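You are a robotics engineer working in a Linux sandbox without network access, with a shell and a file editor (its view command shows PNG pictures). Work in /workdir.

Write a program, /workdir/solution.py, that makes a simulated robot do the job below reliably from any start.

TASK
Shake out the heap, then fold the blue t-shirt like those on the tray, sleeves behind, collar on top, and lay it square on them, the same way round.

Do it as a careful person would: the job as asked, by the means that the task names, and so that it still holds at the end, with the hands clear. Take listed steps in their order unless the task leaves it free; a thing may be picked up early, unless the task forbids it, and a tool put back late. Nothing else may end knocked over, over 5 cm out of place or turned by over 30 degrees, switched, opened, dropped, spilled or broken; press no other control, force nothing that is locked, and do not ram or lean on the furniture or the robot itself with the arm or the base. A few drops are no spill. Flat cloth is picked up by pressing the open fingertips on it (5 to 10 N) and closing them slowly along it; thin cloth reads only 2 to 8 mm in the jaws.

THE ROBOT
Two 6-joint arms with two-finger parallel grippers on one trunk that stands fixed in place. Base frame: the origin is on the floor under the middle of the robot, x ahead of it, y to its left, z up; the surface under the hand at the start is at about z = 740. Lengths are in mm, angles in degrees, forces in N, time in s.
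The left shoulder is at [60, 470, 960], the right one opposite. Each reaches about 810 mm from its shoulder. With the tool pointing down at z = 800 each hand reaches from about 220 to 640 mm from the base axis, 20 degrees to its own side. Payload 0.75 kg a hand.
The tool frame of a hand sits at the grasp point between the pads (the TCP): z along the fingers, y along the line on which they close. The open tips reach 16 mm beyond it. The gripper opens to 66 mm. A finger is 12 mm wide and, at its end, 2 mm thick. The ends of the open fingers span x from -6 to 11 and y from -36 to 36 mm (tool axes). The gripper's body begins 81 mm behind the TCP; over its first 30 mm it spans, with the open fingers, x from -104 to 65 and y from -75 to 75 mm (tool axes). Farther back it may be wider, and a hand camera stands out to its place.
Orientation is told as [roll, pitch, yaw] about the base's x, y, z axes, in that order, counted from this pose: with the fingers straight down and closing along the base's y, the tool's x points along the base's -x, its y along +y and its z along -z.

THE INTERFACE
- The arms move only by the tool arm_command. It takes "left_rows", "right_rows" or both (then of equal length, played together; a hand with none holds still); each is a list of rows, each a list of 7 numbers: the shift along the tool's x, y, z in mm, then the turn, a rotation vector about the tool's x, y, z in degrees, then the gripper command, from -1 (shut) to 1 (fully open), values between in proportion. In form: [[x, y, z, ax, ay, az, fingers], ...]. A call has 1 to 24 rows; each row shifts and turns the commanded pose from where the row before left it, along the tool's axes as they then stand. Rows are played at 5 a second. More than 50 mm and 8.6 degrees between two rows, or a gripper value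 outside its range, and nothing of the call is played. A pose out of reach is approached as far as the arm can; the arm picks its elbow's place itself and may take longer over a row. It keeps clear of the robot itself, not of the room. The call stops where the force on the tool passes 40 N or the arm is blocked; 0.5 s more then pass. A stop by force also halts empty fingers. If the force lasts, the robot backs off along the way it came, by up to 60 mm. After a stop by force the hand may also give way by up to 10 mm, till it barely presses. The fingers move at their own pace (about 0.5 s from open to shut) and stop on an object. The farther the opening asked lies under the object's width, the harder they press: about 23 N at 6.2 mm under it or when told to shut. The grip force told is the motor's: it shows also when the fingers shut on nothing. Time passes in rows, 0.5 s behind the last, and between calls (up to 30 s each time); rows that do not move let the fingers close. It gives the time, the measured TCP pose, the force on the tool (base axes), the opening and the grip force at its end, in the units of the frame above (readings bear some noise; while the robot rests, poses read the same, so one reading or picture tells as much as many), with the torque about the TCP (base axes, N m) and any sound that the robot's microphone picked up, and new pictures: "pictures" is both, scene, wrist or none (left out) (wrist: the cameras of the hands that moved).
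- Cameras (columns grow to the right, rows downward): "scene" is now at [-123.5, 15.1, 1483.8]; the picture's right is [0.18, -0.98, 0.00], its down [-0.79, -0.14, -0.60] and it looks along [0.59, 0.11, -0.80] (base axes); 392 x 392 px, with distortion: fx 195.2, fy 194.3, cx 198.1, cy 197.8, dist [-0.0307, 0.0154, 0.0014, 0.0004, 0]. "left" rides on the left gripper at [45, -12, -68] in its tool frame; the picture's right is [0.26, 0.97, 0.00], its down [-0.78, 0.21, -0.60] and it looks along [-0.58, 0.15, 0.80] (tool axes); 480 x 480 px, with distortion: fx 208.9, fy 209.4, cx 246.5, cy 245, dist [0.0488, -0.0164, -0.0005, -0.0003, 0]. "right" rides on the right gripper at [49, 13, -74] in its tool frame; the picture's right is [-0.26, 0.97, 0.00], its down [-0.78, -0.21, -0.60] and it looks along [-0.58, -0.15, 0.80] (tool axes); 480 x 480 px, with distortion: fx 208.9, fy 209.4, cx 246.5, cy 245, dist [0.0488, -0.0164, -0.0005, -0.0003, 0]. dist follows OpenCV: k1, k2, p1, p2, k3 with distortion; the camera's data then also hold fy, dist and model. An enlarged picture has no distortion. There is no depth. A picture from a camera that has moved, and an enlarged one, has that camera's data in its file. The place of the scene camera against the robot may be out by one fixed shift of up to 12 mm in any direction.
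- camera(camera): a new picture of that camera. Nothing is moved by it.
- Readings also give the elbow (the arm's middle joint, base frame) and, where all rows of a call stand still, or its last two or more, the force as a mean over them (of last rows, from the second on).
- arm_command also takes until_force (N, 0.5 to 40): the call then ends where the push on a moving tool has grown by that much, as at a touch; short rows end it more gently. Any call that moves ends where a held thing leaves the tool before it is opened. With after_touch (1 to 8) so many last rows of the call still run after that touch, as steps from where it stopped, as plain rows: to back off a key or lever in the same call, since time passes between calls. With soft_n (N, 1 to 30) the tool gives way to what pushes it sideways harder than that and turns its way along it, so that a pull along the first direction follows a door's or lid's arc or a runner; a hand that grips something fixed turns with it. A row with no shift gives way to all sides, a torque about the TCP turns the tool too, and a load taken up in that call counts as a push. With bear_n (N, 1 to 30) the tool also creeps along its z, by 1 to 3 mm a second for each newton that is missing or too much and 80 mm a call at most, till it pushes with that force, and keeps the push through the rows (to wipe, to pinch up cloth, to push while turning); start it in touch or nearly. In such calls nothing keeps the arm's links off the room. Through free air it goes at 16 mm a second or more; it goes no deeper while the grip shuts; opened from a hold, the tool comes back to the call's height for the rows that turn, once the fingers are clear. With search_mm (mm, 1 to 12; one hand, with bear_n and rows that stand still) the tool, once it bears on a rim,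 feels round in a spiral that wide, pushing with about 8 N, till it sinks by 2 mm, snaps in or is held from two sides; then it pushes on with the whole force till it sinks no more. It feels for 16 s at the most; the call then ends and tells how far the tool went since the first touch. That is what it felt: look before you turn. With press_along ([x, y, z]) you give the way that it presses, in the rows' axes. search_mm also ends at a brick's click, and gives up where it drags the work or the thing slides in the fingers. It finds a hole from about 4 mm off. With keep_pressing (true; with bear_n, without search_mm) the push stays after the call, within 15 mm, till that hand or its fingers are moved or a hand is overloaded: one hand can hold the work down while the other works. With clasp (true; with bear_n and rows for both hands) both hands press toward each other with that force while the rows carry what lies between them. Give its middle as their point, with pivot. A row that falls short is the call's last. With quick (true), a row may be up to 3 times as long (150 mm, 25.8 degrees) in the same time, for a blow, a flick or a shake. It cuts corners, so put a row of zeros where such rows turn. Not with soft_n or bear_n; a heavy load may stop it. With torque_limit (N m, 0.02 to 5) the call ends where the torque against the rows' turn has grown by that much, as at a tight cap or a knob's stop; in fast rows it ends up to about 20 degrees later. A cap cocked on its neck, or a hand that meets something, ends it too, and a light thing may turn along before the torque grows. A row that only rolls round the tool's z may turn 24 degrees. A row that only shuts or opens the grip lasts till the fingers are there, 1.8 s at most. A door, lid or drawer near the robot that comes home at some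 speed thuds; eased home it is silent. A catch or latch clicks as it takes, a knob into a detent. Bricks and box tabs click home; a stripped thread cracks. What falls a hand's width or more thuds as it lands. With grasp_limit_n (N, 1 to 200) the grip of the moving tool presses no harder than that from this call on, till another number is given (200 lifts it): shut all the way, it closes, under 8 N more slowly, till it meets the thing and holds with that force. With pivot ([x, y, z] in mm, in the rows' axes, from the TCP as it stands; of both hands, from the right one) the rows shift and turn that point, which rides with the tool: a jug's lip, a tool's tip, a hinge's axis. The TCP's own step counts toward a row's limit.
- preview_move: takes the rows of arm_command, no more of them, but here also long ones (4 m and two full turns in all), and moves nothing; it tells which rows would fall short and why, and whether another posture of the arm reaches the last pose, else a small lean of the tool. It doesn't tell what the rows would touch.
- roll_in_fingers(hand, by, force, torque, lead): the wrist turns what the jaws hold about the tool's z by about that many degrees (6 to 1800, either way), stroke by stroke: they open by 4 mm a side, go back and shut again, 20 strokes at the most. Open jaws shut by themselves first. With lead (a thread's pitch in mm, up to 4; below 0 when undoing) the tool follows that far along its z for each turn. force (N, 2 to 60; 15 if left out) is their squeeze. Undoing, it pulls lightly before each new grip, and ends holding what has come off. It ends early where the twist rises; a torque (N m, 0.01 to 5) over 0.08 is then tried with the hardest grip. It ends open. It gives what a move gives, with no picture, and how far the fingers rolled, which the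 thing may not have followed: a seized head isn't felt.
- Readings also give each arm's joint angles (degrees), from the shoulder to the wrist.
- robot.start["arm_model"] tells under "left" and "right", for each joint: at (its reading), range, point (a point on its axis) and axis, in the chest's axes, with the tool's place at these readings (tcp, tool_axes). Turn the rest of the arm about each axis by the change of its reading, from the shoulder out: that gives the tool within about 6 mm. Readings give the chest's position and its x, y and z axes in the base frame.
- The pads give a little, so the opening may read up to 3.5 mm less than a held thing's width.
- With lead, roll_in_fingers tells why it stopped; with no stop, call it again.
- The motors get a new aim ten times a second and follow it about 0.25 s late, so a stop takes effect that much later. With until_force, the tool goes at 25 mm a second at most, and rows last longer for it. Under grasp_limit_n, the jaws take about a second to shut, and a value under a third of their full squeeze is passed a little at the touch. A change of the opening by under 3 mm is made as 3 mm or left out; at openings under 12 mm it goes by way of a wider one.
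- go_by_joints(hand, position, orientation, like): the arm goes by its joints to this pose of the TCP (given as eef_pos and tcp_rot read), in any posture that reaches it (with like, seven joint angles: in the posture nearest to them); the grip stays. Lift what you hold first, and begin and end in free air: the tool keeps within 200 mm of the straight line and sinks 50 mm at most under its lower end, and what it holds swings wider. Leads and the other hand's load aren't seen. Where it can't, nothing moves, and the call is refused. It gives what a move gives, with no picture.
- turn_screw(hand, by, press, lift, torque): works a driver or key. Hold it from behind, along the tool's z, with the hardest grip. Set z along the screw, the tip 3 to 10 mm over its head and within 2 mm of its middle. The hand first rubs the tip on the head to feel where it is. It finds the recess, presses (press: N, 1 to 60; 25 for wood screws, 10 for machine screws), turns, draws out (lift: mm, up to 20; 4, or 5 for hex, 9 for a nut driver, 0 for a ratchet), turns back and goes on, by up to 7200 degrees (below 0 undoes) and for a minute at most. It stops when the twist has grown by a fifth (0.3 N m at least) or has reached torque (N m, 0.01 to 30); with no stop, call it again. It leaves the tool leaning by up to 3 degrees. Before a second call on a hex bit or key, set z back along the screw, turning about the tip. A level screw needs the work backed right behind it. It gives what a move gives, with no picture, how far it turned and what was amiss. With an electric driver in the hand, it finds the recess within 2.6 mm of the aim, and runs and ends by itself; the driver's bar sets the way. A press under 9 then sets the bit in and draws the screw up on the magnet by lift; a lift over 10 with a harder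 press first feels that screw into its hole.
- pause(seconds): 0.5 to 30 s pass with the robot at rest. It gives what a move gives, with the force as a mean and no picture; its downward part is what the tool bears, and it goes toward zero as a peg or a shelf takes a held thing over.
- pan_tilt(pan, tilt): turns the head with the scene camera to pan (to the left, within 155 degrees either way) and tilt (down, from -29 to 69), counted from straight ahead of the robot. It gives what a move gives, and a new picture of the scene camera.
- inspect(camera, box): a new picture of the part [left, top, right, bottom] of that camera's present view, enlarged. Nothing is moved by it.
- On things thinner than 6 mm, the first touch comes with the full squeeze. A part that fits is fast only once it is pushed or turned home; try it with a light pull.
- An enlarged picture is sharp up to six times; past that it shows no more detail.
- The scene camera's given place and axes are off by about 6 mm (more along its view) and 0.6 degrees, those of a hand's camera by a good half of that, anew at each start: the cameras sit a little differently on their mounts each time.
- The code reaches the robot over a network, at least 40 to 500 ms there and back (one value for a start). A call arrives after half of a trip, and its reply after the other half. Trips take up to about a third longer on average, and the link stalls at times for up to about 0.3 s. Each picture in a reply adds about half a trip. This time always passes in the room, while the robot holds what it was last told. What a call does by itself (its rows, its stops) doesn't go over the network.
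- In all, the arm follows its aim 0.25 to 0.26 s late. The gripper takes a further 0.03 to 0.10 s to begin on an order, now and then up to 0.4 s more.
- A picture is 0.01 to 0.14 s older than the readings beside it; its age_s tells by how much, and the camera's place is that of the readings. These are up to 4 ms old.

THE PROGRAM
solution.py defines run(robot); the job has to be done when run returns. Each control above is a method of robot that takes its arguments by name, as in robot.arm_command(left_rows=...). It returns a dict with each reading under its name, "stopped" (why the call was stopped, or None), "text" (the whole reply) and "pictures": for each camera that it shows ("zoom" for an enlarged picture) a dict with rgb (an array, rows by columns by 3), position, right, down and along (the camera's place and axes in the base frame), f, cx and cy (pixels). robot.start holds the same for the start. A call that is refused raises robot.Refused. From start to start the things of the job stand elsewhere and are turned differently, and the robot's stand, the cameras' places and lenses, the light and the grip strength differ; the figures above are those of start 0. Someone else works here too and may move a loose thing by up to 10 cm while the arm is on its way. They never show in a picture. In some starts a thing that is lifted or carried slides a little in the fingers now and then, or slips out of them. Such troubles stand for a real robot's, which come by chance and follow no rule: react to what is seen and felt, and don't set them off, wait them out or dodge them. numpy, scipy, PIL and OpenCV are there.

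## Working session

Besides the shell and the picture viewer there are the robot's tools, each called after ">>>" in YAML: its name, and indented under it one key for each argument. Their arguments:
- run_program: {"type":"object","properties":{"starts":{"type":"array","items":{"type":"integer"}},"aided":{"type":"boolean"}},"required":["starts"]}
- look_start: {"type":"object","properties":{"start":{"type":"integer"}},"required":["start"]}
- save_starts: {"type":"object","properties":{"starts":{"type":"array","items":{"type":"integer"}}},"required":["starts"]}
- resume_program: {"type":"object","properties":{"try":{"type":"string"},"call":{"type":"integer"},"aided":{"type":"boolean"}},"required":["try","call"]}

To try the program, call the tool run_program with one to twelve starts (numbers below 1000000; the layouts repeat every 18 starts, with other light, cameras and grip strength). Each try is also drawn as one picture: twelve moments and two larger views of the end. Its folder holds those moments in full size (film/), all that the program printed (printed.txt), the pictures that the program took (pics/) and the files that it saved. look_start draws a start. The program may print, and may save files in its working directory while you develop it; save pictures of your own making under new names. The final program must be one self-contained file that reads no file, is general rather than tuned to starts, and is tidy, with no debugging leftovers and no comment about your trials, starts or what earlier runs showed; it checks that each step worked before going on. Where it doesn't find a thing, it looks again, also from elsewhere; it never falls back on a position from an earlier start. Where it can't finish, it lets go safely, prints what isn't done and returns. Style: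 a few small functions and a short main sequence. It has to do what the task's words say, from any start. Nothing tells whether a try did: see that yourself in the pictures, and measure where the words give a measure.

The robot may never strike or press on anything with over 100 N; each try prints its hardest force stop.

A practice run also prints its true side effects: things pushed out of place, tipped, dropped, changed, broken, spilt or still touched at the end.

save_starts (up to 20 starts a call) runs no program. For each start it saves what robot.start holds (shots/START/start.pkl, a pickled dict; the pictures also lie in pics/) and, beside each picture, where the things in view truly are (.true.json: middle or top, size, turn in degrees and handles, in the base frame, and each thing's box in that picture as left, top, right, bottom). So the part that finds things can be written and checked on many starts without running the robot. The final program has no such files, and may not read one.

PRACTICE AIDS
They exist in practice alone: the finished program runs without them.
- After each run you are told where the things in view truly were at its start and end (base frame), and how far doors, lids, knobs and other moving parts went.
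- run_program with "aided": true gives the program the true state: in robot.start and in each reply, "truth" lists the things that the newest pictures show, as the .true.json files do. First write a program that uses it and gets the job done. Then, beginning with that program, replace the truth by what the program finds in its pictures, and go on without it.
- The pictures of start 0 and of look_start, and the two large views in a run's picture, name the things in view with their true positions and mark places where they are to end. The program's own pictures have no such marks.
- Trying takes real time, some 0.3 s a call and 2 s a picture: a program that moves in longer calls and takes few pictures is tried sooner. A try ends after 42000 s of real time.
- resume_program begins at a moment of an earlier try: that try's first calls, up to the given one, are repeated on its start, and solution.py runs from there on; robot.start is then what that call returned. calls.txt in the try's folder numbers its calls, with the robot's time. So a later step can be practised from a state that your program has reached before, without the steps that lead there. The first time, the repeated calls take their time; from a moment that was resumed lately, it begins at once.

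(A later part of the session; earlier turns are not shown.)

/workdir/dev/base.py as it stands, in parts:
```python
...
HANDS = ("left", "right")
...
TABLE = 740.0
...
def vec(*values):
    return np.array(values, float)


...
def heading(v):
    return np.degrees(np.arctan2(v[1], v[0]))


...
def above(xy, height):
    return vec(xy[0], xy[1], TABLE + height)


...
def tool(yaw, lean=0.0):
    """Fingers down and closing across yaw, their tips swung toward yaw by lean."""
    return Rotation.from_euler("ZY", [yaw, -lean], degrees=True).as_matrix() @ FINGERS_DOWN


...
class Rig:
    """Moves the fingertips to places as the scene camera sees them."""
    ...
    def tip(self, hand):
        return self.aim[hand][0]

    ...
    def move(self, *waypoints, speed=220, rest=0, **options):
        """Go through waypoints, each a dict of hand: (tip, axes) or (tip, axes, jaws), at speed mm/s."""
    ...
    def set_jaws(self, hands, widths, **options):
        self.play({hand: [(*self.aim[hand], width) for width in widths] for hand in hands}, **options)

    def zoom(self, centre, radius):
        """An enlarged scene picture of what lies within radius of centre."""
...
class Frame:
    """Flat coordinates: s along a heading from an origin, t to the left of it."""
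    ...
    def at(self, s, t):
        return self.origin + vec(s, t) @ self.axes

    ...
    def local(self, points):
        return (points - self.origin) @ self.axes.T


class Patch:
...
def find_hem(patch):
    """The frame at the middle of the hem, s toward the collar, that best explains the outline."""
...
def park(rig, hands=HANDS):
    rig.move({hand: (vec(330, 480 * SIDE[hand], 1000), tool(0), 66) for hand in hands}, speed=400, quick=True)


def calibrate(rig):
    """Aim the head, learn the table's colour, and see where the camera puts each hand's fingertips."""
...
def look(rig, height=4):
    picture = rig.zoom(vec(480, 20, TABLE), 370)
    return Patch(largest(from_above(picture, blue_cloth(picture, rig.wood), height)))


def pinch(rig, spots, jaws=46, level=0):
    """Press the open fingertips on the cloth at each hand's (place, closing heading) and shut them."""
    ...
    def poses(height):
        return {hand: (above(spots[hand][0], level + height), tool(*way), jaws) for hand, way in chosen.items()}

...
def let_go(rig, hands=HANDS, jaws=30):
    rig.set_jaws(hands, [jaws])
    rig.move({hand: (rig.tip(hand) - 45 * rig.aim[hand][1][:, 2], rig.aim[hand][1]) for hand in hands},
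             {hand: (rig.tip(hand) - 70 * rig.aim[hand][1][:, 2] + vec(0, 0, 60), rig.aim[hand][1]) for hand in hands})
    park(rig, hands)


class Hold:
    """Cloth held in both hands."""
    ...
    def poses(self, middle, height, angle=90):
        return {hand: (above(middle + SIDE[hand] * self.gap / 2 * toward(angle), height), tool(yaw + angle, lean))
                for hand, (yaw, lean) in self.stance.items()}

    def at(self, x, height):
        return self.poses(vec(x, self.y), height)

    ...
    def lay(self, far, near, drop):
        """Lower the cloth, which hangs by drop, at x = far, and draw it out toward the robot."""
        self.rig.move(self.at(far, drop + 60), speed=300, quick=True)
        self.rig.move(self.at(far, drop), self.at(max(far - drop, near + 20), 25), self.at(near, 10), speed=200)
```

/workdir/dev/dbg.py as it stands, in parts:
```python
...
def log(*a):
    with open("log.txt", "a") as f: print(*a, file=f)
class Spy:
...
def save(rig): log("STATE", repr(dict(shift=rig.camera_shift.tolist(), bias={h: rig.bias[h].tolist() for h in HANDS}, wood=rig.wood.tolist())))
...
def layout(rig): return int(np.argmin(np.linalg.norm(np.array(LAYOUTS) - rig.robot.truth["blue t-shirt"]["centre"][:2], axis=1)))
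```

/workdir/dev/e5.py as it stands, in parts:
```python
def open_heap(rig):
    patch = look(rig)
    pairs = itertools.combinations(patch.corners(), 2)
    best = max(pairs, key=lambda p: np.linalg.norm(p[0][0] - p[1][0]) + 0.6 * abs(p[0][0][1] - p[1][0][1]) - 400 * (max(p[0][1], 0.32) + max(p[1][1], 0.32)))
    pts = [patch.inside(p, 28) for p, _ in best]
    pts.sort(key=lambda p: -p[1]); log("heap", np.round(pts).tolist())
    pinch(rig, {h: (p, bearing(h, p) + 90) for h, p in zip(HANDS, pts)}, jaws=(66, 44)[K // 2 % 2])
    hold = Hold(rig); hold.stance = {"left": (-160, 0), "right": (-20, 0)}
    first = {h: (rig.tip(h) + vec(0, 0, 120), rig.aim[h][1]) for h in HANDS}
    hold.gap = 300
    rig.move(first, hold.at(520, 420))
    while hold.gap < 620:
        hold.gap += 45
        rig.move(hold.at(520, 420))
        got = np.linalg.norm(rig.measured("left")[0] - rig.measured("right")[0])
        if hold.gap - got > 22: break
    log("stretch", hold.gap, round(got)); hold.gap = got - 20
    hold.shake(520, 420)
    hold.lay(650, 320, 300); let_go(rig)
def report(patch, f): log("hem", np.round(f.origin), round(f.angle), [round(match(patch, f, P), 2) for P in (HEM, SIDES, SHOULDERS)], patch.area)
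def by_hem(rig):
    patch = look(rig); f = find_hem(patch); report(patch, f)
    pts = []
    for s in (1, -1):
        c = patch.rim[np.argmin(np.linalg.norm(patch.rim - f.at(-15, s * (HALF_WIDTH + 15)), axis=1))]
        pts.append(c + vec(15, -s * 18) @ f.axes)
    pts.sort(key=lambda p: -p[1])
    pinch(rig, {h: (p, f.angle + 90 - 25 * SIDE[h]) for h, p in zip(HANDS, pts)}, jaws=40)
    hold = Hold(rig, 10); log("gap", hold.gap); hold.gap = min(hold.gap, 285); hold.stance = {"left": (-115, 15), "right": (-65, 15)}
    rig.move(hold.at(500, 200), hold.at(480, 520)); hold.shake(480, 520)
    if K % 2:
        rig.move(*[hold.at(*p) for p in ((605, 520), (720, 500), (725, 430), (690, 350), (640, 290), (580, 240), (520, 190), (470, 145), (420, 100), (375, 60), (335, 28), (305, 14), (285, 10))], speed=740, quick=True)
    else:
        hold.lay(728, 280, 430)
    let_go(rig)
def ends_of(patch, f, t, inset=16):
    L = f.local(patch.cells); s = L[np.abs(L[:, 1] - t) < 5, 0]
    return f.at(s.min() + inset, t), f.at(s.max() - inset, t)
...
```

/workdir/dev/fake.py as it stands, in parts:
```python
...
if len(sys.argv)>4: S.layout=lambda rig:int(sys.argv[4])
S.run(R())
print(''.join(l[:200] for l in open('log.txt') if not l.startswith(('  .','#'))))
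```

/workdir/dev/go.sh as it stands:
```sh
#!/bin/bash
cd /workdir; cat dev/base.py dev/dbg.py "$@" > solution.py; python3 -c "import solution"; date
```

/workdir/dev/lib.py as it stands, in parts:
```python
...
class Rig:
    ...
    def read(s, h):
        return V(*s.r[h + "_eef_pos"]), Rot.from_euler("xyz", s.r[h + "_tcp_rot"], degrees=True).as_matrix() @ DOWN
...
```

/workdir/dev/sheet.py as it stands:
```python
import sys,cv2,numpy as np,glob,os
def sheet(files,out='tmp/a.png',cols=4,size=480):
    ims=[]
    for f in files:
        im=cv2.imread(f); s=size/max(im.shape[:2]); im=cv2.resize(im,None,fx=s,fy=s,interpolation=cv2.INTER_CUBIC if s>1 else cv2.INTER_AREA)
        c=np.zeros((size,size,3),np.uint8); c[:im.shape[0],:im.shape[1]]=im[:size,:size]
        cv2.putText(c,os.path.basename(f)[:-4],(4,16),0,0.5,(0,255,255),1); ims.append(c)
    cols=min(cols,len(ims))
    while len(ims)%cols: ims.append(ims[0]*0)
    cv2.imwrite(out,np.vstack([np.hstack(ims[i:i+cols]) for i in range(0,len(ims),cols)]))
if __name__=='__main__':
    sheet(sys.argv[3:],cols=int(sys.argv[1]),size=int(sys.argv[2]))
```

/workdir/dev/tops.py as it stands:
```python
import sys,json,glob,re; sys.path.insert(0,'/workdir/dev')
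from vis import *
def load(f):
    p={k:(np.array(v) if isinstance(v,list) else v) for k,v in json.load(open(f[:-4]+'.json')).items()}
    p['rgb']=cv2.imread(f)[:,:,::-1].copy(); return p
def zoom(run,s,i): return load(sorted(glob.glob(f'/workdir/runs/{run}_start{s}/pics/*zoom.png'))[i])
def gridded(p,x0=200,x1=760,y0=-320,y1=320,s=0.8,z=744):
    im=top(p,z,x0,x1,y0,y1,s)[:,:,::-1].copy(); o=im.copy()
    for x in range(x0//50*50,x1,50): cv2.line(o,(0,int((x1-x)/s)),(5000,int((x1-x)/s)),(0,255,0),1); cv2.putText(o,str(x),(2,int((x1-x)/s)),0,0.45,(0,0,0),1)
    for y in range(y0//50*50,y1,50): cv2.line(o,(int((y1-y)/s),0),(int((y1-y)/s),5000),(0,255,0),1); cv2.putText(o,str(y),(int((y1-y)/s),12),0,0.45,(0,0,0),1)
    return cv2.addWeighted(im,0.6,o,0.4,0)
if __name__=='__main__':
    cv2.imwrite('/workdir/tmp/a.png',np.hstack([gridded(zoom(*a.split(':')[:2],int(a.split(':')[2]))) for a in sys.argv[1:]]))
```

View /workdir/tmp/a.png

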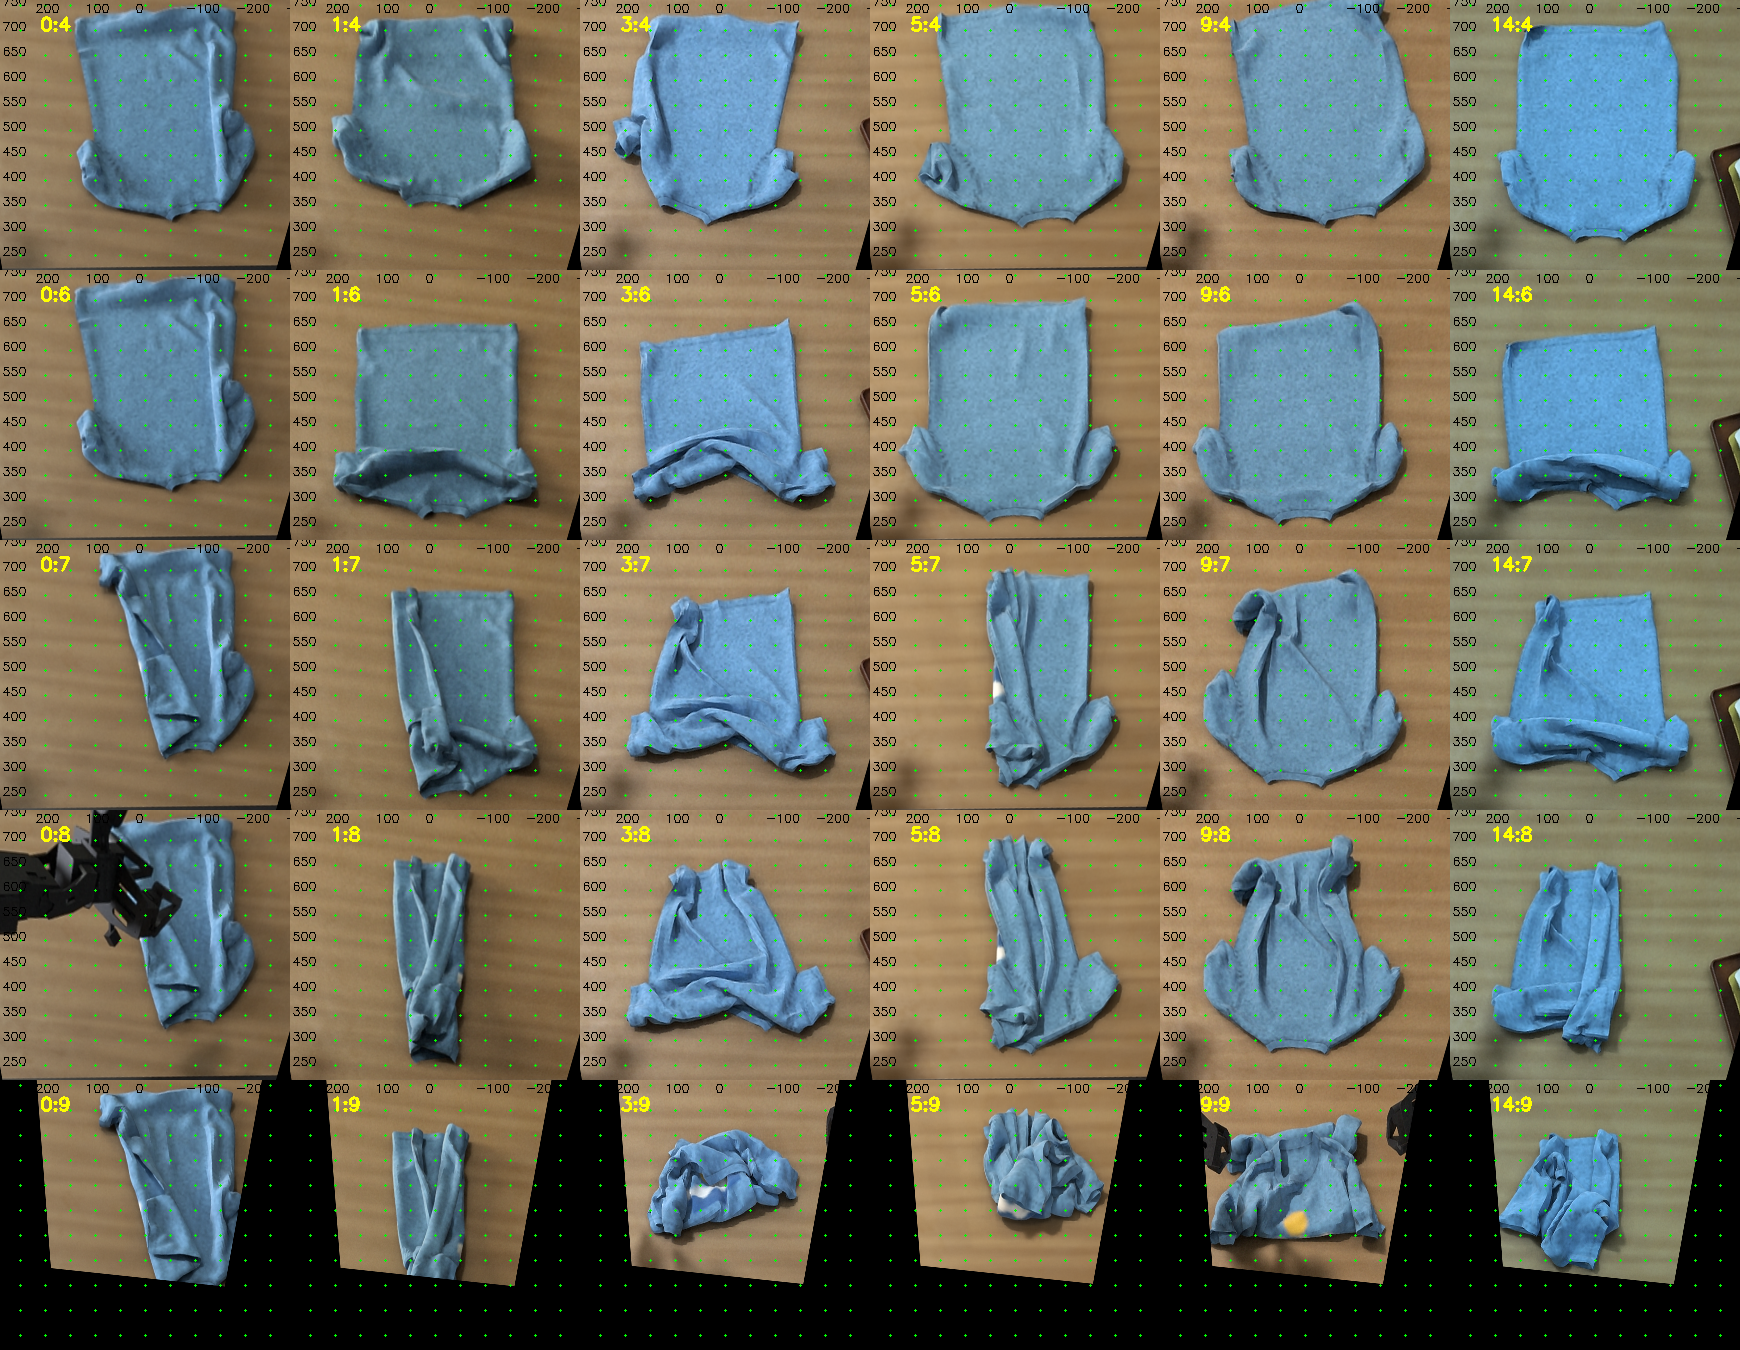

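```bash
cd /workdir && cat > dev/e6.py <<'E'
def tray(rig):
    rig.zoom(vec(450, -300, 750), 350); t = rig.robot.truth["linen tray"]; w = rig.robot.truth["folded white t-shirt"]
    log("tray", t["centre"], t["yaw"], t["tilt"], w["centre"], w["yaw"]); return Frame(*t["centre"][:2], t["yaw"] + 90)
def run(robot):
    global K
    t0 = time.time(); rig = Rig(Spy(robot)); K = layout(rig); log("K", K)
    try:
        calibrate(rig); save(rig); park(rig)
        g = tray(rig); end = K % 2
        def pose(f, z):
            R = tool(f.angle - (90 if end else 0), 0) @ Rotation.from_euler("x", 16, degrees=True).as_matrix()
            return above(f.at(133, 0) if end else f.at(0, 111), z), R
        log("axis", pose(g, 0)[1][:, 2])
        rig.move({"right": (*pose(g, 150), 24)}, {"right": (*pose(g, 70), 24)})
        rig.move({"right": pose(g, 12)}, speed=100)
        rig.set_jaws(["right"], [24] * 5, bear_n=4, pictures="wrist")
        rig.set_jaws(["right"], [0], pictures="wrist"); z = rig.tip("right")[2] - TABLE + 1; tray(rig)
        a = vec(*g.origin, g.angle)
        for b in (vec(500, -250, 0), vec(620, -200, -60), a):
            rig.move(*[{"right": pose(Frame(*p), z)} for p in np.linspace(a, b, 7)[1:]], speed=90, pictures="wrist"); log("goal", b); tray(rig); a = b
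        let_go(rig, ["right"], 16); tray(rig)
    except Setback as e: log("SETBACK", e)
    log("real", time.time() - t0)
E
dev/go.sh dev/e6.py
```

```text
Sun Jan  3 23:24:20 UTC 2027
```

>>> run_program:
  starts: [3,4,10,7]
  aided: true

```text
start 3: the program ran to its end; ended at 26 s after 21 calls; force stops 0; side effects: none; picture: runs/012_start3/film.png
truly, at the start (base frame, mm): blue t-shirt middle [464.0, 125.0, 774.0], its own corners (two of the hem, then the upper outer ends) [[386.0, 106.0, 741.0], [455.0, 127.0, 741.0], [526.0, 35.0, 741.0], [398.0, 192.0, 741.0]], the middle of its top edge [554.0, 115.0, 748.0], 20% lying open; folded white t-shirt middle [441.0, -440.0, 776.0], turned -65.0 degrees; folded yellow t-shirt middle [448.0, -433.0, 755.0], turned -68.0 degrees; linen tray middle [443.0, -434.0, 746.0], turned -67.0 degrees
truly, at the end (base frame, mm): blue t-shirt middle [464.0, 125.0, 774.0], its own corners (two of the hem, then the upper outer ends) [[386.0, 106.0, 741.0], [455.0, 127.0, 741.0], [526.0, 35.0, 741.0], [398.0, 192.0, 741.0]], the middle of its top edge [554.0, 115.0, 748.0], 20% lying open; folded white t-shirt middle [440.0, -442.0, 776.0], turned -67.0 degrees; folded yellow t-shirt middle [448.0, -434.0, 755.0], turned -69.0 degrees; linen tray middle [444.0, -434.0, 746.0], turned -67.0 degrees

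start 4: the program ran to its end; ended at 26 s after 14 calls; force stops 0; side effects: tee tray was pushed out of place; picture: runs/012_start4/film.png
truly, at the start (base frame, mm): blue t-shirt middle [392.0, 70.0, 774.0], its own corners (two of the hem, then the upper outer ends) [[314.0, 86.0, 741.0], [385.0, 75.0, 741.0], [409.0, -39.0, 741.0], [363.0, 159.0, 741.0]], the middle of its top edge [469.0, 21.0, 748.0], 20% lying open; folded white t-shirt middle [459.0, -394.0, 776.0], turned -86.0 degrees; folded yellow t-shirt middle [469.0, -392.0, 755.0], turned -88.0 degrees; linen tray middle [464.0, -389.0, 746.0], turned -87.0 degrees
truly, at the end (base frame, mm): blue t-shirt middle [392.0, 70.0, 774.0], its own corners (two of the hem, then the upper outer ends) [[314.0, 86.0, 741.0], [385.0, 75.0, 741.0], [409.0, -39.0, 741.0], [363.0, 159.0, 741.0]], the middle of its top edge [469.0, 21.0, 748.0], 20% lying open; linen tray middle [604.0, -210.0, 746.0], turned -130.0 degrees; folded yellow t-shirt middle [600.0, -219.0, 755.0], turned -132.0 degrees; folded white t-shirt middle [592.0, -225.0, 774.0], turned -129.0 degrees

start 10: the program ran to its end; ended at 20 s after 14 calls; force stops 0; side effects: tee tray was pushed out of place; tee pile is still touched; picture: runs/012_start10/film.png
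truly, at the start (base frame, mm): blue t-shirt middle [455.0, 83.0, 774.0], its own corners (two of the hem, then the upper outer ends) [[379.0, 60.0, 741.0], [447.0, 85.0, 741.0], [523.0, -3.0, 741.0], [386.0, 146.0, 741.0]], the middle of its top edge [546.0, 79.0, 748.0], 20% lying open; folded white t-shirt middle [463.0, -448.0, 776.0], turned -98.0 degrees; folded yellow t-shirt middle [473.0, -448.0, 755.0], turned -101.0 degrees; linen tray middle [469.0, -444.0, 746.0], turned -100.0 degrees
truly, at the end (base frame, mm): blue t-shirt middle [455.0, 83.0, 774.0], its own corners (two of the hem, then the upper outer ends) [[379.0, 60.0, 741.0], [447.0, 85.0, 741.0], [523.0, -3.0, 741.0], [386.0, 146.0, 741.0]], the middle of its top edge [546.0, 79.0, 748.0], 20% lying open; linen tray middle [621.0, -193.0, 746.0], turned -129.0 degrees; folded yellow t-shirt middle [614.0, -206.0, 755.0], turned -130.0 degrees; folded white t-shirt middle [606.0, -209.0, 774.0], turned -127.0 degrees

start 7: the program ran to its end; ended at 29 s after 21 calls; force stops 0; side effects: none; picture: runs/012_start7/film.png
truly, at the start (base frame, mm): blue t-shirt middle [368.0, 77.0, 774.0], its own corners (two of the hem, then the upper outer ends) [[288.0, 75.0, 741.0], [360.0, 81.0, 741.0], [409.0, -25.0, 741.0], [318.0, 157.0, 741.0]], the middle of its top edge [454.0, 48.0, 748.0], 20% lying open
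truly, at the end (base frame, mm): blue t-shirt middle [368.0, 77.0, 774.0], its own corners (two of the hem, then the upper outer ends) [[288.0, 75.0, 741.0], [360.0, 81.0, 741.0], [409.0, -25.0, 741.0], [318.0, 157.0, 741.0]], the middle of its top edge [454.0, 48.0, 748.0], 20% lying open; folded white t-shirt middle [385.0, -461.0, 776.0], turned -83.0 degrees; folded yellow t-shirt middle [395.0, -456.0, 755.0], turned -85.0 degrees; linen tray middle [391.0, -455.0, 746.0], turned -84.0 degrees
```

```bash
cd /workdir; for s in 3 4 10 7; do grep -v '^#.*zoom' runs/012_start$s/log.txt | tail -n +5 | cut -c1-230; done; python3 dev/sheet.py 4 440 $(ls runs/012_start4/pics/*right.png | tail -5 | head -4) $(ls runs/012_start3/pics/*right.png | tail -5 | head -4)
```

```text
tray [443.0, -434.0, 746.0] -67.0 0 [441.0, -440.0, 776.0] -65.0
axis [-0.25372552 -0.1077001  -0.9612617 ]
  .7 t=8.3  r [570.1, -378.9, 827.9] [-15.4, 1.0, -67.1] F[2.5, -0.1, 2.1] o=23.8
  .8 t=9.5  r [569.8, -378.3, 769.8] [-15.4, 1.0, -67.1] F[2.6, 0.1, 2.2] o=23.8
  .9 t=11.1 bear r [568.3, -378.6, 758.9] [-15.2, 1.0, -67.1] F[6.5, 2.5, 7.8] o=23.4
  .10 t=12.1  r [568.7, -378.6, 759.3] [-15.0, 0.8, -67.2] F[7.6, 0.9, 8.9] o=5.2
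tray [443.0, -434.0, 746.0] -67.0 0 [441.0, -440.0, 776.0] -65.0
  .12 t=15.2  r [634.2, -268.7, 760.6] [6.4, 7.2, -88.6] F[-8.0, -5.7, 8.5] o=4.2
goal [ 500. -250.    0.]
tray [503.0, -277.0, 746.0] -87.0 0 [498.0, -282.0, 774.0] -86.0
  .14 t=18.4  r [680.8, -314.9, 759.1] [-8.2, 22.8, -146.4] F[-5.4, -0.1, 5.5] o=4.5
goal [ 620. -200.  -60.]
tray [596.0, -214.0, 746.0] -139.0 0 [588.0, -212.0, 776.0] -139.0
  .16 t=21.7  r [574.9, -380.3, 760.5] [-14.5, -0.1, -68.0] F[14.8, 3.2, 6.3] o=5.2
goal [ 443. -434.   23.]
tray [448.0, -433.0, 746.0] -68.0 0 [444.0, -441.0, 776.0] -67.0
  .18 t=22.8  r [570.3, -381.7, 758.0] [-15.8, 0.0, -67.5] F[0.1, -0.9, 3.4] o=16.4
  .19 t=24.2  r [579.2, -375.5, 864.1] [-12.3, -1.0, -67.4] F[-1.7, -0.1, -3.0] o=16.1
  .20 t=25.7  r [331.4, -483.1, 1010.8] [-0.3, 0.2, -0.4] F[5.1, 0.8, 2.5] o=66.1
tray [444.0, -434.0, 746.0] -67.0 0 [440.0, -442.0, 776.0] -67.0
real 30.590312957763672
tray [464.0, -389.0, 746.0] -87.0 0 [459.0, -394.0, 776.0] -86.0
axis [ 0.01442574 -0.2752596  -0.9612617 ]
  .7 t=11.2  r [459.1, -271.7, 830.1] [-14.9, -0.3, 3.2] F[0.6, 0.7, 3.0] o=23.7
  .8 t=12.8  r [459.4, -271.9, 771.0] [-15.2, 0.0, 3.1] F[-0.8, -0.6, 2.2] o=23.7
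  .9 t=14.8 bear r [459.8, -271.9, 759.2] [-15.0, -0.3, 3.6] F[0.8, 1.3, 5.2] o=23.7
  .10 t=16.3  r [460.8, -273.6, 760.2] [-15.0, -0.4, 3.1] F[2.3, 1.4, 8.9] o=5.4
tray [464.0, -389.0, 746.0] -87.0 0 [459.0, -394.0, 776.0] -86.0
  .12 t=20.5  r [505.3, -150.0, 760.0] [-15.7, -1.3, -1.0] F[-9.1, -11.3, 7.9] o=5.4
goal [ 500. -250.    0.]
tray [504.0, -265.0, 746.0] -89.0 0 [499.0, -270.0, 776.0] -88.0
#14 !! stopped in row 14 (right hand): the held thing left the tool; the commanded pose is now the measured one []
  .14 t=25.3  r [679.6, -133.4, 773.8] [39.4, -9.4, -55.2] F[-1.7, -1.0, 3.5] o=0.0
SETBACK a move was cut short (stopped in row 14 (right hand): the held thing left the tool; the commanded pose is now the measured one)
real 27.46650719642639
tray [469.0, -444.0, 746.0] -100.0 0 [463.0, -448.0, 776.0] -98.0
axis [-0.04786392 -0.27144981 -0.9612617 ]
  .7 t=8.3  r [492.0, -323.4, 830.6] [-15.0, 0.1, -10.2] F[2.0, 0.3, 2.1] o=23.9
  .8 t=9.6  r [492.1, -322.7, 772.2] [-15.0, 0.0, -10.3] F[1.6, 0.4, 3.0] o=23.9
  .9 t=11.2 bear r [491.2, -324.0, 758.2] [-15.1, -0.1, -9.8] F[1.2, -1.1, 3.2] o=23.9
  .10 t=12.4  r [491.3, -325.5, 757.9] [-15.0, -0.1, -10.0] F[2.5, 1.2, 7.4] o=6.3
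tray [471.0, -437.0, 746.0] -99.0 0 [465.0, -441.0, 776.0] -98.0
  .12 t=15.7  r [506.1, -144.5, 758.4] [-15.6, -1.6, -1.1] F[-9.0, -11.3, 5.7] o=5.9
goal [ 500. -250.    0.]
tray [508.0, -258.0, 746.0] -88.0 0 [503.0, -263.0, 776.0] -87.0
#14 !! stopped in row 15 (right hand): the held thing left the tool; the commanded pose is now the measured one []
  .14 t=20.1  r [693.4, -127.7, 787.7] [46.3, -7.3, -58.2] F[-2.6, -2.1, 2.7] o=0.0
SETBACK a move was cut short (stopped in row 15 (right hand): the held thing left the tool; the commanded pose is now the measured one)
real 23.593751430511475
tray [390.0, -464.0, 746.0] -83.0 0 [385.0, -469.0, 776.0] -82.0
axis [-0.2735828  -0.03359174 -0.9612617 ]
  .7 t=8.3  r [521.0, -439.1, 827.7] [-15.9, 1.2, -82.9] F[0.9, 0.1, 2.2] o=24.2
  .8 t=9.6  r [522.1, -439.3, 768.7] [-16.2, 1.2, -82.9] F[-1.7, -0.6, 2.2] o=24.2
  .9 t=11.2 bear r [521.3, -439.5, 757.9] [-15.6, 1.1, -82.9] F[1.4, -0.2, 7.1] o=23.9
  .10 t=12.3  r [522.1, -439.3, 757.8] [-15.3, 1.1, -82.9] F[2.3, -0.5, 8.4] o=5.5
tray [387.0, -464.0, 746.0] -83.0 0 [383.0, -470.0, 776.0] -82.0
  .12 t=16.8  r [631.4, -261.1, 760.6] [6.2, 7.5, -89.2] F[-0.8, -3.4, 11.7] o=4.0
goal [ 500. -250.    0.]
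tray [501.0, -273.0, 746.0] -89.0 0 [496.0, -278.0, 776.0] -87.0
  .14 t=20.1  r [679.2, -308.8, 760.4] [-8.1, 23.2, -146.7] F[-6.4, -0.8, 8.0] o=4.8
goal [ 620. -200.  -60.]
tray [589.0, -211.0, 746.0] -139.0 0 [580.0, -210.0, 776.0] -138.0
  .16 t=23.8  r [525.9, -431.1, 759.8] [-14.9, 0.5, -83.1] F[10.7, 4.2, 5.6] o=5.0
goal [ 390. -464.    7.]
tray [391.0, -455.0, 746.0] -84.0 0 [385.0, -461.0, 776.0] -83.0
  .18 t=26.0  r [526.5, -430.7, 759.7] [-14.6, 0.6, -83.1] F[4.2, -0.8, -0.7] o=15.9
  .19 t=27.4  r [537.3, -438.8, 865.6] [-18.0, -0.1, -83.1] F[0.8, 1.1, -3.1] o=15.9
  .20 t=28.9  r [330.3, -472.7, 1010.3] [-0.4, 0.5, -0.4] F[4.9, 0.3, 1.3] o=66.0
tray [391.0, -455.0, 746.0] -84.0 0 [385.0, -461.0, 776.0] -83.0
real 33.52667164802551
```

View /workdir/tmp/a.png

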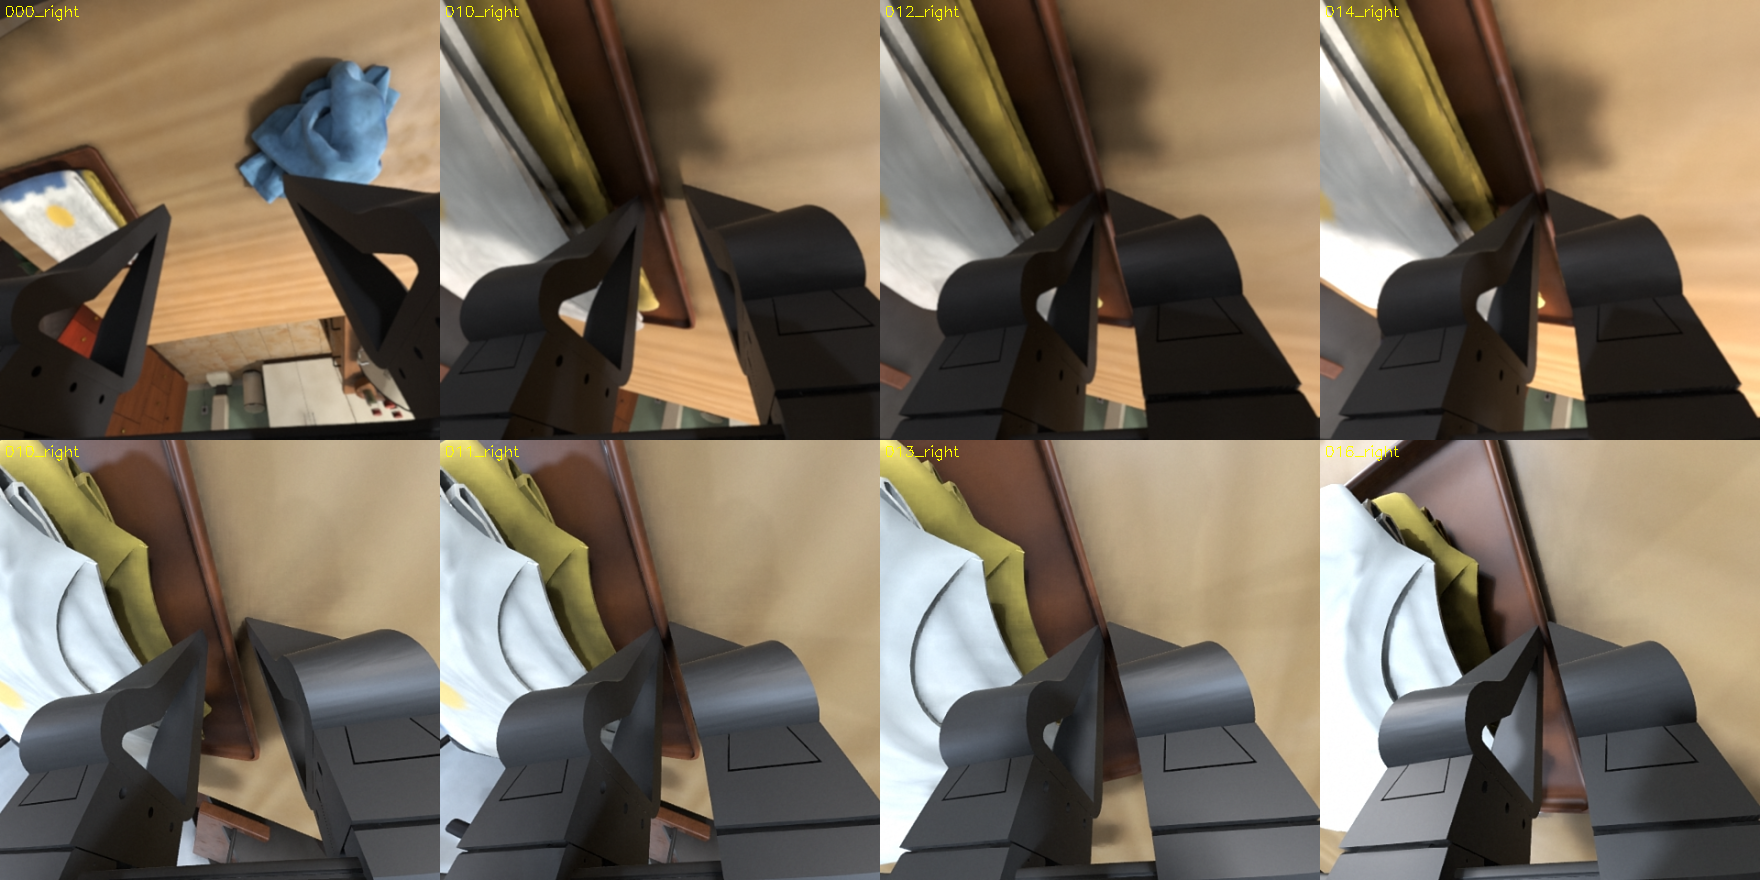

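```bash
cd /workdir; python3 - <<'E'
s=open('dev/e5.py').read()
s=s[:s.index('def ends_of')]
s=s.replace('jaws=(66, 44)[K // 2 % 2]','jaws=50').replace('hold.gap - got > 22','hold.gap - got > 16').replace('hold.gap += 45','hold.gap += 35').replace('hold.gap = 300','hold.gap = 340').replace('got - 20','got - 15')
a=s.index('    if K % 2:')
s=s[:a]+'''    rig.move(hold.at(725, 490), speed=300, quick=True, rest=2)
    rig.move(*[hold.at(*p) for p in ((735, 430), (715, 370), (660, 300), (360, 28), (275, 10))], speed=200)
    let_go(rig)
def near_edge(patch):
    y = patch.centre[1]; ys = np.arange(y - 110, y + 110, 10); xs = [patch.cells[np.abs(patch.cells[:, 1] - y) < 3, 0].min() for y in ys]
    vx, vy, x, y = cv2.fitLine(np.float32(np.c_[xs, ys]), cv2.DIST_HUBER, 0, .01, .01)[:, 0]
    return Frame(x, y, heading(vec(vx, vy) * np.sign(vy)) - 90)
def half(rig):
    patch = look(rig); f = find_hem(patch); report(patch, f); L = f.local(patch.cells)
    s = L[np.abs(L[:, 1]) < 80, 0].max() - 230; t = L[np.abs(L[:, 0] - s + 25) < 8, 1]
    pinch(rig, {"left": (f.at(s, t.max() - 18), f.angle), "right": (f.at(s, t.min() + 18), f.angle)}, jaws=40)
    hold = Hold(rig, 15); log("gap", hold.gap, hold.stance); hold.gap += 8
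    rig.move(hold.at(hold.middle[0] + 30, 120), hold.at(560, 290), rest=2); rig.zoom(vec(560, 20, 900), 280)
    hold.lay(600, 300, 225); let_go(rig)
def sides(rig):
    patch = look(rig, 8); f = near_edge(patch); L = f.local(patch.cells)
    t = L[np.abs(L[:, 0] - 15) < 5, 1]; mid = (t.max() + t.min()) / 2; line = mid - 98; top = L[np.abs(L[:, 1] - mid) < 80, 0].max(); log("half", top, np.ptp(t), f.angle)
    c = f.angle + 90
    pinch(rig, {"left": (f.at(20, line), c), "right": (f.at(top - 50, line), c)}, jaws=(40, 60)[K % 2])
    hold = Hold(rig); hold.angle %= 360; log("gap", hold.gap, hold.angle, rig.stance); hold.gap += 8
    first = {h: (rig.tip(h) + vec(20, 40, 130), rig.aim[h][1]) for h in HANDS}
    rig.move(first, hold.poses(vec(430, 20), 330, 150), hold.at(450, 400), rest=2); rig.zoom(vec(450, 20, 960), 250)
    x0 = 350; S = (350, 380)[K // 2 % 2]
    rig.move(hold.at(x0 + S - 360, 385), hold.at(x0 + S - 350, 350), hold.at(x0 + S - 170, 170), speed=130); rig.zoom(vec(450, 20, 800), 220)
    rig.move(hold.at(x0 + 120, 150), hold.at(x0 + 55, 95), hold.at(x0 + 22, 45), hold.at(x0 + 10, 20), speed=110); rig.zoom(vec(450, 20, 760), 220)
    let_go(rig); rig.zoom(vec(450, 20, 760), 200)
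    rig.move({"left": (vec(400, 200, 900), tool(-70, 10))}, pictures="wrist")
def run(robot):
    global K
    t0 = time.time(); rig = Rig(Spy(robot)); K = layout(rig); log("K", K)
    try:
        calibrate(rig); save(rig); park(rig)
        for step in (open_heap, by_hem, half, sides):
            log("STEP", step.__name__, "after call", rig.robot.n); step(rig)
    except Setback as e: log("SETBACK", e)
    log("real", time.time() - t0)
'''
open('dev/e7.py','w').write(s)
E
dev/go.sh dev/e7.py; python3 dev/fake.py 008 5 2,4,6,6 1 | sed 's/np.float64//g' | grep -v STATE
```

```text
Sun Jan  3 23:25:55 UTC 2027
K 1
heap [[309.0, 109.0], [442.0, -66.0]]
stretch 620 620
STEP by_hem after call 25
hem [598.  63.] 185 [0.93, 0.89, 0.0] 99560.0
gap 280.58062535060515
DECK -1 [ 253. -143.  837.]
STEP half after call 37
hem [271.  24.] 359 [0.94, 0.68, 0.04] 137472.0
gap 283.543181811842 {'left': ((-177.10095202021446), 5), 'right': ((-6.971447697352858), 5)}
STEP sides after call 49
half 403.93515027044145 314.12084703608 -0.9288485716587473
gap 333.8556117866608 178.9531703301822 {'left': ((-7.39627259613026), 10), 'right': ((4.60496711786125), 40)}
CLOSE 12 [306. -33. 894.] [629. -48. 889.]
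CLOSE 9 [302.  -9. 926.] [618. -51. 920.]
CLOSE 11 [297.  15. 957.] [607. -55. 952.]
JOINT right [ 329. -483. 1016.] 372 [ -3. -17. 116.  -0.  81.  -3.] 40.0
real 1.0991017818450928
```

```bash
cd /workdir && python3 - <<'E'
s=open('dev/fake.py').read()
s=s.replace("S.run(R())","""fa=S.from_above
def crop(p,m,h):
    m=fa(p,m,h)
    if h==8: m[int((515-150)/2):]=False; m[:int((285-150)/2)]=False
    return m
S.from_above=crop
S.run(R())""")
open('dev/fake.py','w').write(s)
E
sed -i 's/(360, 28), (275, 10)/(360, 28), (279, 10)/' dev/e7.py; dev/go.sh dev/e7.py; python3 dev/fake.py 008 5 2,4,6,6 1 | sed 's/np.float64//g' | grep -v STATE | tail -12
```

```text
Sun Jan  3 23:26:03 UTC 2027
hem [598.  63.] 185 [0.93, 0.89, 0.0] 99560.0
gap 280.58062535060515
STEP half after call 37
hem [271.  24.] 359 [0.94, 0.68, 0.04] 137472.0
gap 283.543181811842 {'left': ((-177.10095202021446), 5), 'right': ((-6.971447697352858), 5)}
STEP sides after call 49
half 228.0000058178909 314.0000004529865 -4.325711103092544e-06
gap 156.86122858461897 180.10469485295783 {'left': ((-5.959809353014364), 20), 'right': ((4.351395457479143), 0)}
CLOSE 9 [320. -33. 893.] [479. -43. 894.]
CLOSE 10 [326. -13. 931.] [482. -41. 932.]
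real 1.1292896270751953
```

```bash
cd /workdir && python3 - <<'E'
s=open('dev/e7.py').read()
s=s.replace('''    first = {h: (rig.tip(h) + vec(20, 40, 130), rig.aim[h][1]) for h in HANDS}
''','''    hold.stance["left"] = (hold.stance["left"][0], 32); first = hold.poses(hold.middle + vec(35, 30), 130, hold.angle)
''')
open('dev/e7.py','w').write(s)
E
dev/go.sh dev/e7.py; python3 dev/fake.py 008 5 2,4,6,6 1 | sed 's/np.float64//g' | grep -v STATE | tail -4
```

```text
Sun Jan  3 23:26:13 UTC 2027
half 228.0000058178909 314.0000004529865 -4.325711103092544e-06
gap 156.86122858461897 180.10469485295783 {'left': ((-5.959809353014364), 20), 'right': ((4.351395457479143), 0)}
real 1.1369428634643555
```

>>> run_program:
  starts: [0,1,2,7,8,11,17,6]
  aided: true

```text
start 0: the program ran to its end; ended at 112 s after 60 calls; force stops 0; side effects: none; picture: runs/013_start0/film.png
truly, at the start (base frame, mm): blue t-shirt middle [459.0, 52.0, 774.0], its own corners (two of the hem, then the upper outer ends) [[384.0, 78.0, 741.0], [453.0, 58.0, 741.0], [461.0, -58.0, 741.0], [442.0, 143.0, 741.0]], the middle of its top edge [529.0, -6.0, 748.0], 20% lying open
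truly, at the end (base frame, mm): blue t-shirt middle [418.0, 3.0, 756.0], its own corners (two of the hem, then the upper outer ends) [[348.0, -69.0, 743.0], [364.0, -80.0, 743.0], [445.0, 9.0, 759.0], [401.0, -17.0, 741.0]], the middle of its top edge [446.0, -105.0, 749.0], 23% lying open; folded white t-shirt middle [306.0, -467.0, 776.0], turned -101.0 degrees; folded yellow t-shirt middle [316.0, -470.0, 755.0], turned -103.0 degrees; linen tray middle [312.0, -463.0, 746.0], turned -102.0 degrees

start 1: the program ran to its end; ended at 43 s after 26 calls; force stops 0; side effects: none; picture: runs/013_start1/film.png
truly, at the start (base frame, mm): blue t-shirt middle [443.0, -81.0, 774.0], its own corners (two of the hem, then the upper outer ends) [[365.0, -66.0, 741.0], [436.0, -76.0, 741.0], [462.0, -190.0, 741.0], [412.0, 7.0, 741.0]], the middle of its top edge [521.0, -128.0, 748.0], 20% lying open
truly, at the end (base frame, mm): blue t-shirt middle [480.0, 327.0, 762.0], its own corners (two of the hem, then the upper outer ends) [[579.0, 285.0, 779.0], [415.0, 338.0, 746.0], [448.0, 329.0, 741.0], [341.0, 348.0, 758.0]], the middle of its top edge [548.0, 269.0, 771.0], 21% lying open; folded white t-shirt middle [445.0, -539.0, 776.0], turned -74.0 degrees; folded yellow t-shirt middle [454.0, -531.0, 755.0], turned -77.0 degrees; linen tray middle [449.0, -533.0, 746.0], turned -75.0 degrees

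start 2: the program ran to its end; ended at 44 s after 26 calls; force stops 0; side effects: none; picture: runs/013_start2/film.png
truly, at the start (base frame, mm): blue t-shirt middle [443.0, -104.0, 774.0], its own corners (two of the hem, then the upper outer ends) [[363.0, -98.0, 741.0], [435.0, -100.0, 741.0], [472.0, -210.0, 741.0], [402.0, -20.0, 741.0]], the middle of its top edge [525.0, -143.0, 748.0], 20% lying open
truly, at the end (base frame, mm): blue t-shirt middle [477.0, 318.0, 762.0], its own corners (two of the hem, then the upper outer ends) [[500.0, 335.0, 766.0], [408.0, 208.0, 742.0], [476.0, 283.0, 741.0], [337.0, 321.0, 743.0]], the middle of its top edge [565.0, 317.0, 768.0], 24% lying open; folded white t-shirt middle [350.0, -544.0, 776.0], turned -81.0 degrees; folded yellow t-shirt middle [361.0, -532.0, 755.0], turned -84.0 degrees; linen tray middle [354.0, -538.0, 746.0], turned -83.0 degrees

start 7: the program ran to its end; ended at 130 s after 61 calls; force stops 0; side effects: none; picture: runs/013_start7/film.png
truly, at the start (base frame, mm): blue t-shirt middle [368.0, 77.0, 774.0], its own corners (two of the hem, then the upper outer ends) [[288.0, 75.0, 741.0], [360.0, 81.0, 741.0], [409.0, -25.0, 741.0], [318.0, 157.0, 741.0]], the middle of its top edge [454.0, 48.0, 748.0], 20% lying open
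truly, at the end (base frame, mm): blue t-shirt middle [417.0, 9.0, 755.0], its own corners (two of the hem, then the upper outer ends) [[449.0, -91.0, 742.0], [397.0, -69.0, 741.0], [433.0, 2.0, 766.0], [397.0, -5.0, 747.0]], the middle of its top edge [443.0, -93.0, 757.0], 26% lying open; folded white t-shirt middle [385.0, -469.0, 776.0], turned -82.0 degrees; folded yellow t-shirt middle [395.0, -464.0, 755.0], turned -85.0 degrees; linen tray middle [390.0, -464.0, 746.0], turned -83.0 degrees

start 8: the program ran to its end; ended at 140 s after 61 calls; force stops 0; side effects: none; picture: runs/013_start8/film.png
truly, at the start (base frame, mm): blue t-shirt middle [412.0, 107.0, 774.0], its own corners (two of the hem, then the upper outer ends) [[345.0, 62.0, 741.0], [403.0, 106.0, 741.0], [501.0, 43.0, 741.0], [327.0, 148.0, 741.0]], the middle of its top edge [500.0, 128.0, 748.0], 20% lying open
truly, at the end (base frame, mm): blue t-shirt middle [421.0, 18.0, 758.0], its own corners (two of the hem, then the upper outer ends) [[342.0, -33.0, 742.0], [395.0, -77.0, 744.0], [452.0, 3.0, 772.0], [386.0, -7.0, 747.0]], the middle of its top edge [428.0, -98.0, 743.0], 25% lying open; folded white t-shirt middle [360.0, -420.0, 776.0], turned -86.0 degrees; folded yellow t-shirt middle [370.0, -419.0, 755.0], turned -89.0 degrees; linen tray middle [365.0, -416.0, 746.0], turned -88.0 degrees

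start 11: the program ran to its end; ended at 119 s after 62 calls; force stops 0; side effects: none; picture: runs/013_start11/film.png
truly, at the start (base frame, mm): blue t-shirt middle [424.0, -12.0, 774.0], its own corners (two of the hem, then the upper outer ends) [[359.0, -58.0, 741.0], [415.0, -13.0, 741.0], [515.0, -74.0, 741.0], [339.0, 27.0, 741.0]], the middle of its top edge [512.0, 11.0, 748.0], 20% lying open
truly, at the end (base frame, mm): blue t-shirt middle [423.0, 18.0, 754.0], its own corners (two of the hem, then the upper outer ends) [[462.0, -85.0, 742.0], [390.0, -46.0, 747.0], [437.0, -3.0, 758.0], [405.0, -12.0, 741.0]], the middle of its top edge [445.0, -95.0, 743.0], 28% lying open; folded white t-shirt middle [463.0, -558.0, 776.0], turned -91.0 degrees; folded yellow t-shirt middle [473.0, -561.0, 755.0], turned -94.0 degrees; linen tray middle [468.0, -554.0, 746.0], turned -93.0 degrees

start 17: the program ran to its end; ended at 118 s after 61 calls; force stops 0; side effects: none; picture: runs/013_start17/film.png
truly, at the start (base frame, mm): blue t-shirt middle [518.0, 25.0, 774.0], its own corners (two of the hem, then the upper outer ends) [[439.0, 12.0, 741.0], [510.0, 28.0, 741.0], [573.0, -70.0, 741.0], [459.0, 97.0, 741.0]], the middle of its top edge [607.0, 8.0, 748.0], 20% lying open
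truly, at the end (base frame, mm): blue t-shirt middle [416.0, 18.0, 756.0], its own corners (two of the hem, then the upper outer ends) [[385.0, -57.0, 742.0], [368.0, -70.0, 752.0], [433.0, -17.0, 760.0], [428.0, 31.0, 742.0]], the middle of its top edge [438.0, -96.0, 742.0], 26% lying open; folded white t-shirt middle [544.0, -417.0, 776.0], turned -97.0 degrees; folded yellow t-shirt middle [554.0, -417.0, 755.0], turned -99.0 degrees; linen tray middle [550.0, -413.0, 746.0], turned -98.0 degrees

start 6: the program ran to its end; ended at 117 s after 62 calls; force stops 0; side effects: none; picture: runs/013_start6/film.png
truly, at the start (base frame, mm): blue t-shirt middle [496.0, 59.0, 774.0], its own corners (two of the hem, then the upper outer ends) [[418.0, 42.0, 741.0], [487.0, 62.0, 741.0], [555.0, -33.0, 741.0], [433.0, 128.0, 741.0]], the middle of its top edge [586.0, 47.0, 748.0], 20% lying open; folded white t-shirt middle [500.0, -411.0, 776.0], turned -78.0 degrees; folded yellow t-shirt middle [511.0, -399.0, 755.0], turned -81.0 degrees; linen tray middle [504.0, -405.0, 746.0], turned -79.0 degrees
truly, at the end (base frame, mm): blue t-shirt middle [437.0, 4.0, 753.0], its own corners (two of the hem, then the upper outer ends) [[437.0, -82.0, 741.0], [407.0, -78.0, 742.0], [464.0, 4.0, 756.0], [431.0, -18.0, 749.0]], the middle of its top edge [432.0, -108.0, 745.0], 28% lying open; folded white t-shirt middle [500.0, -411.0, 776.0], turned -78.0 degrees; folded yellow t-shirt middle [511.0, -399.0, 755.0], turned -81.0 degrees; linen tray middle [504.0, -405.0, 746.0], turned -79.0 degrees
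```

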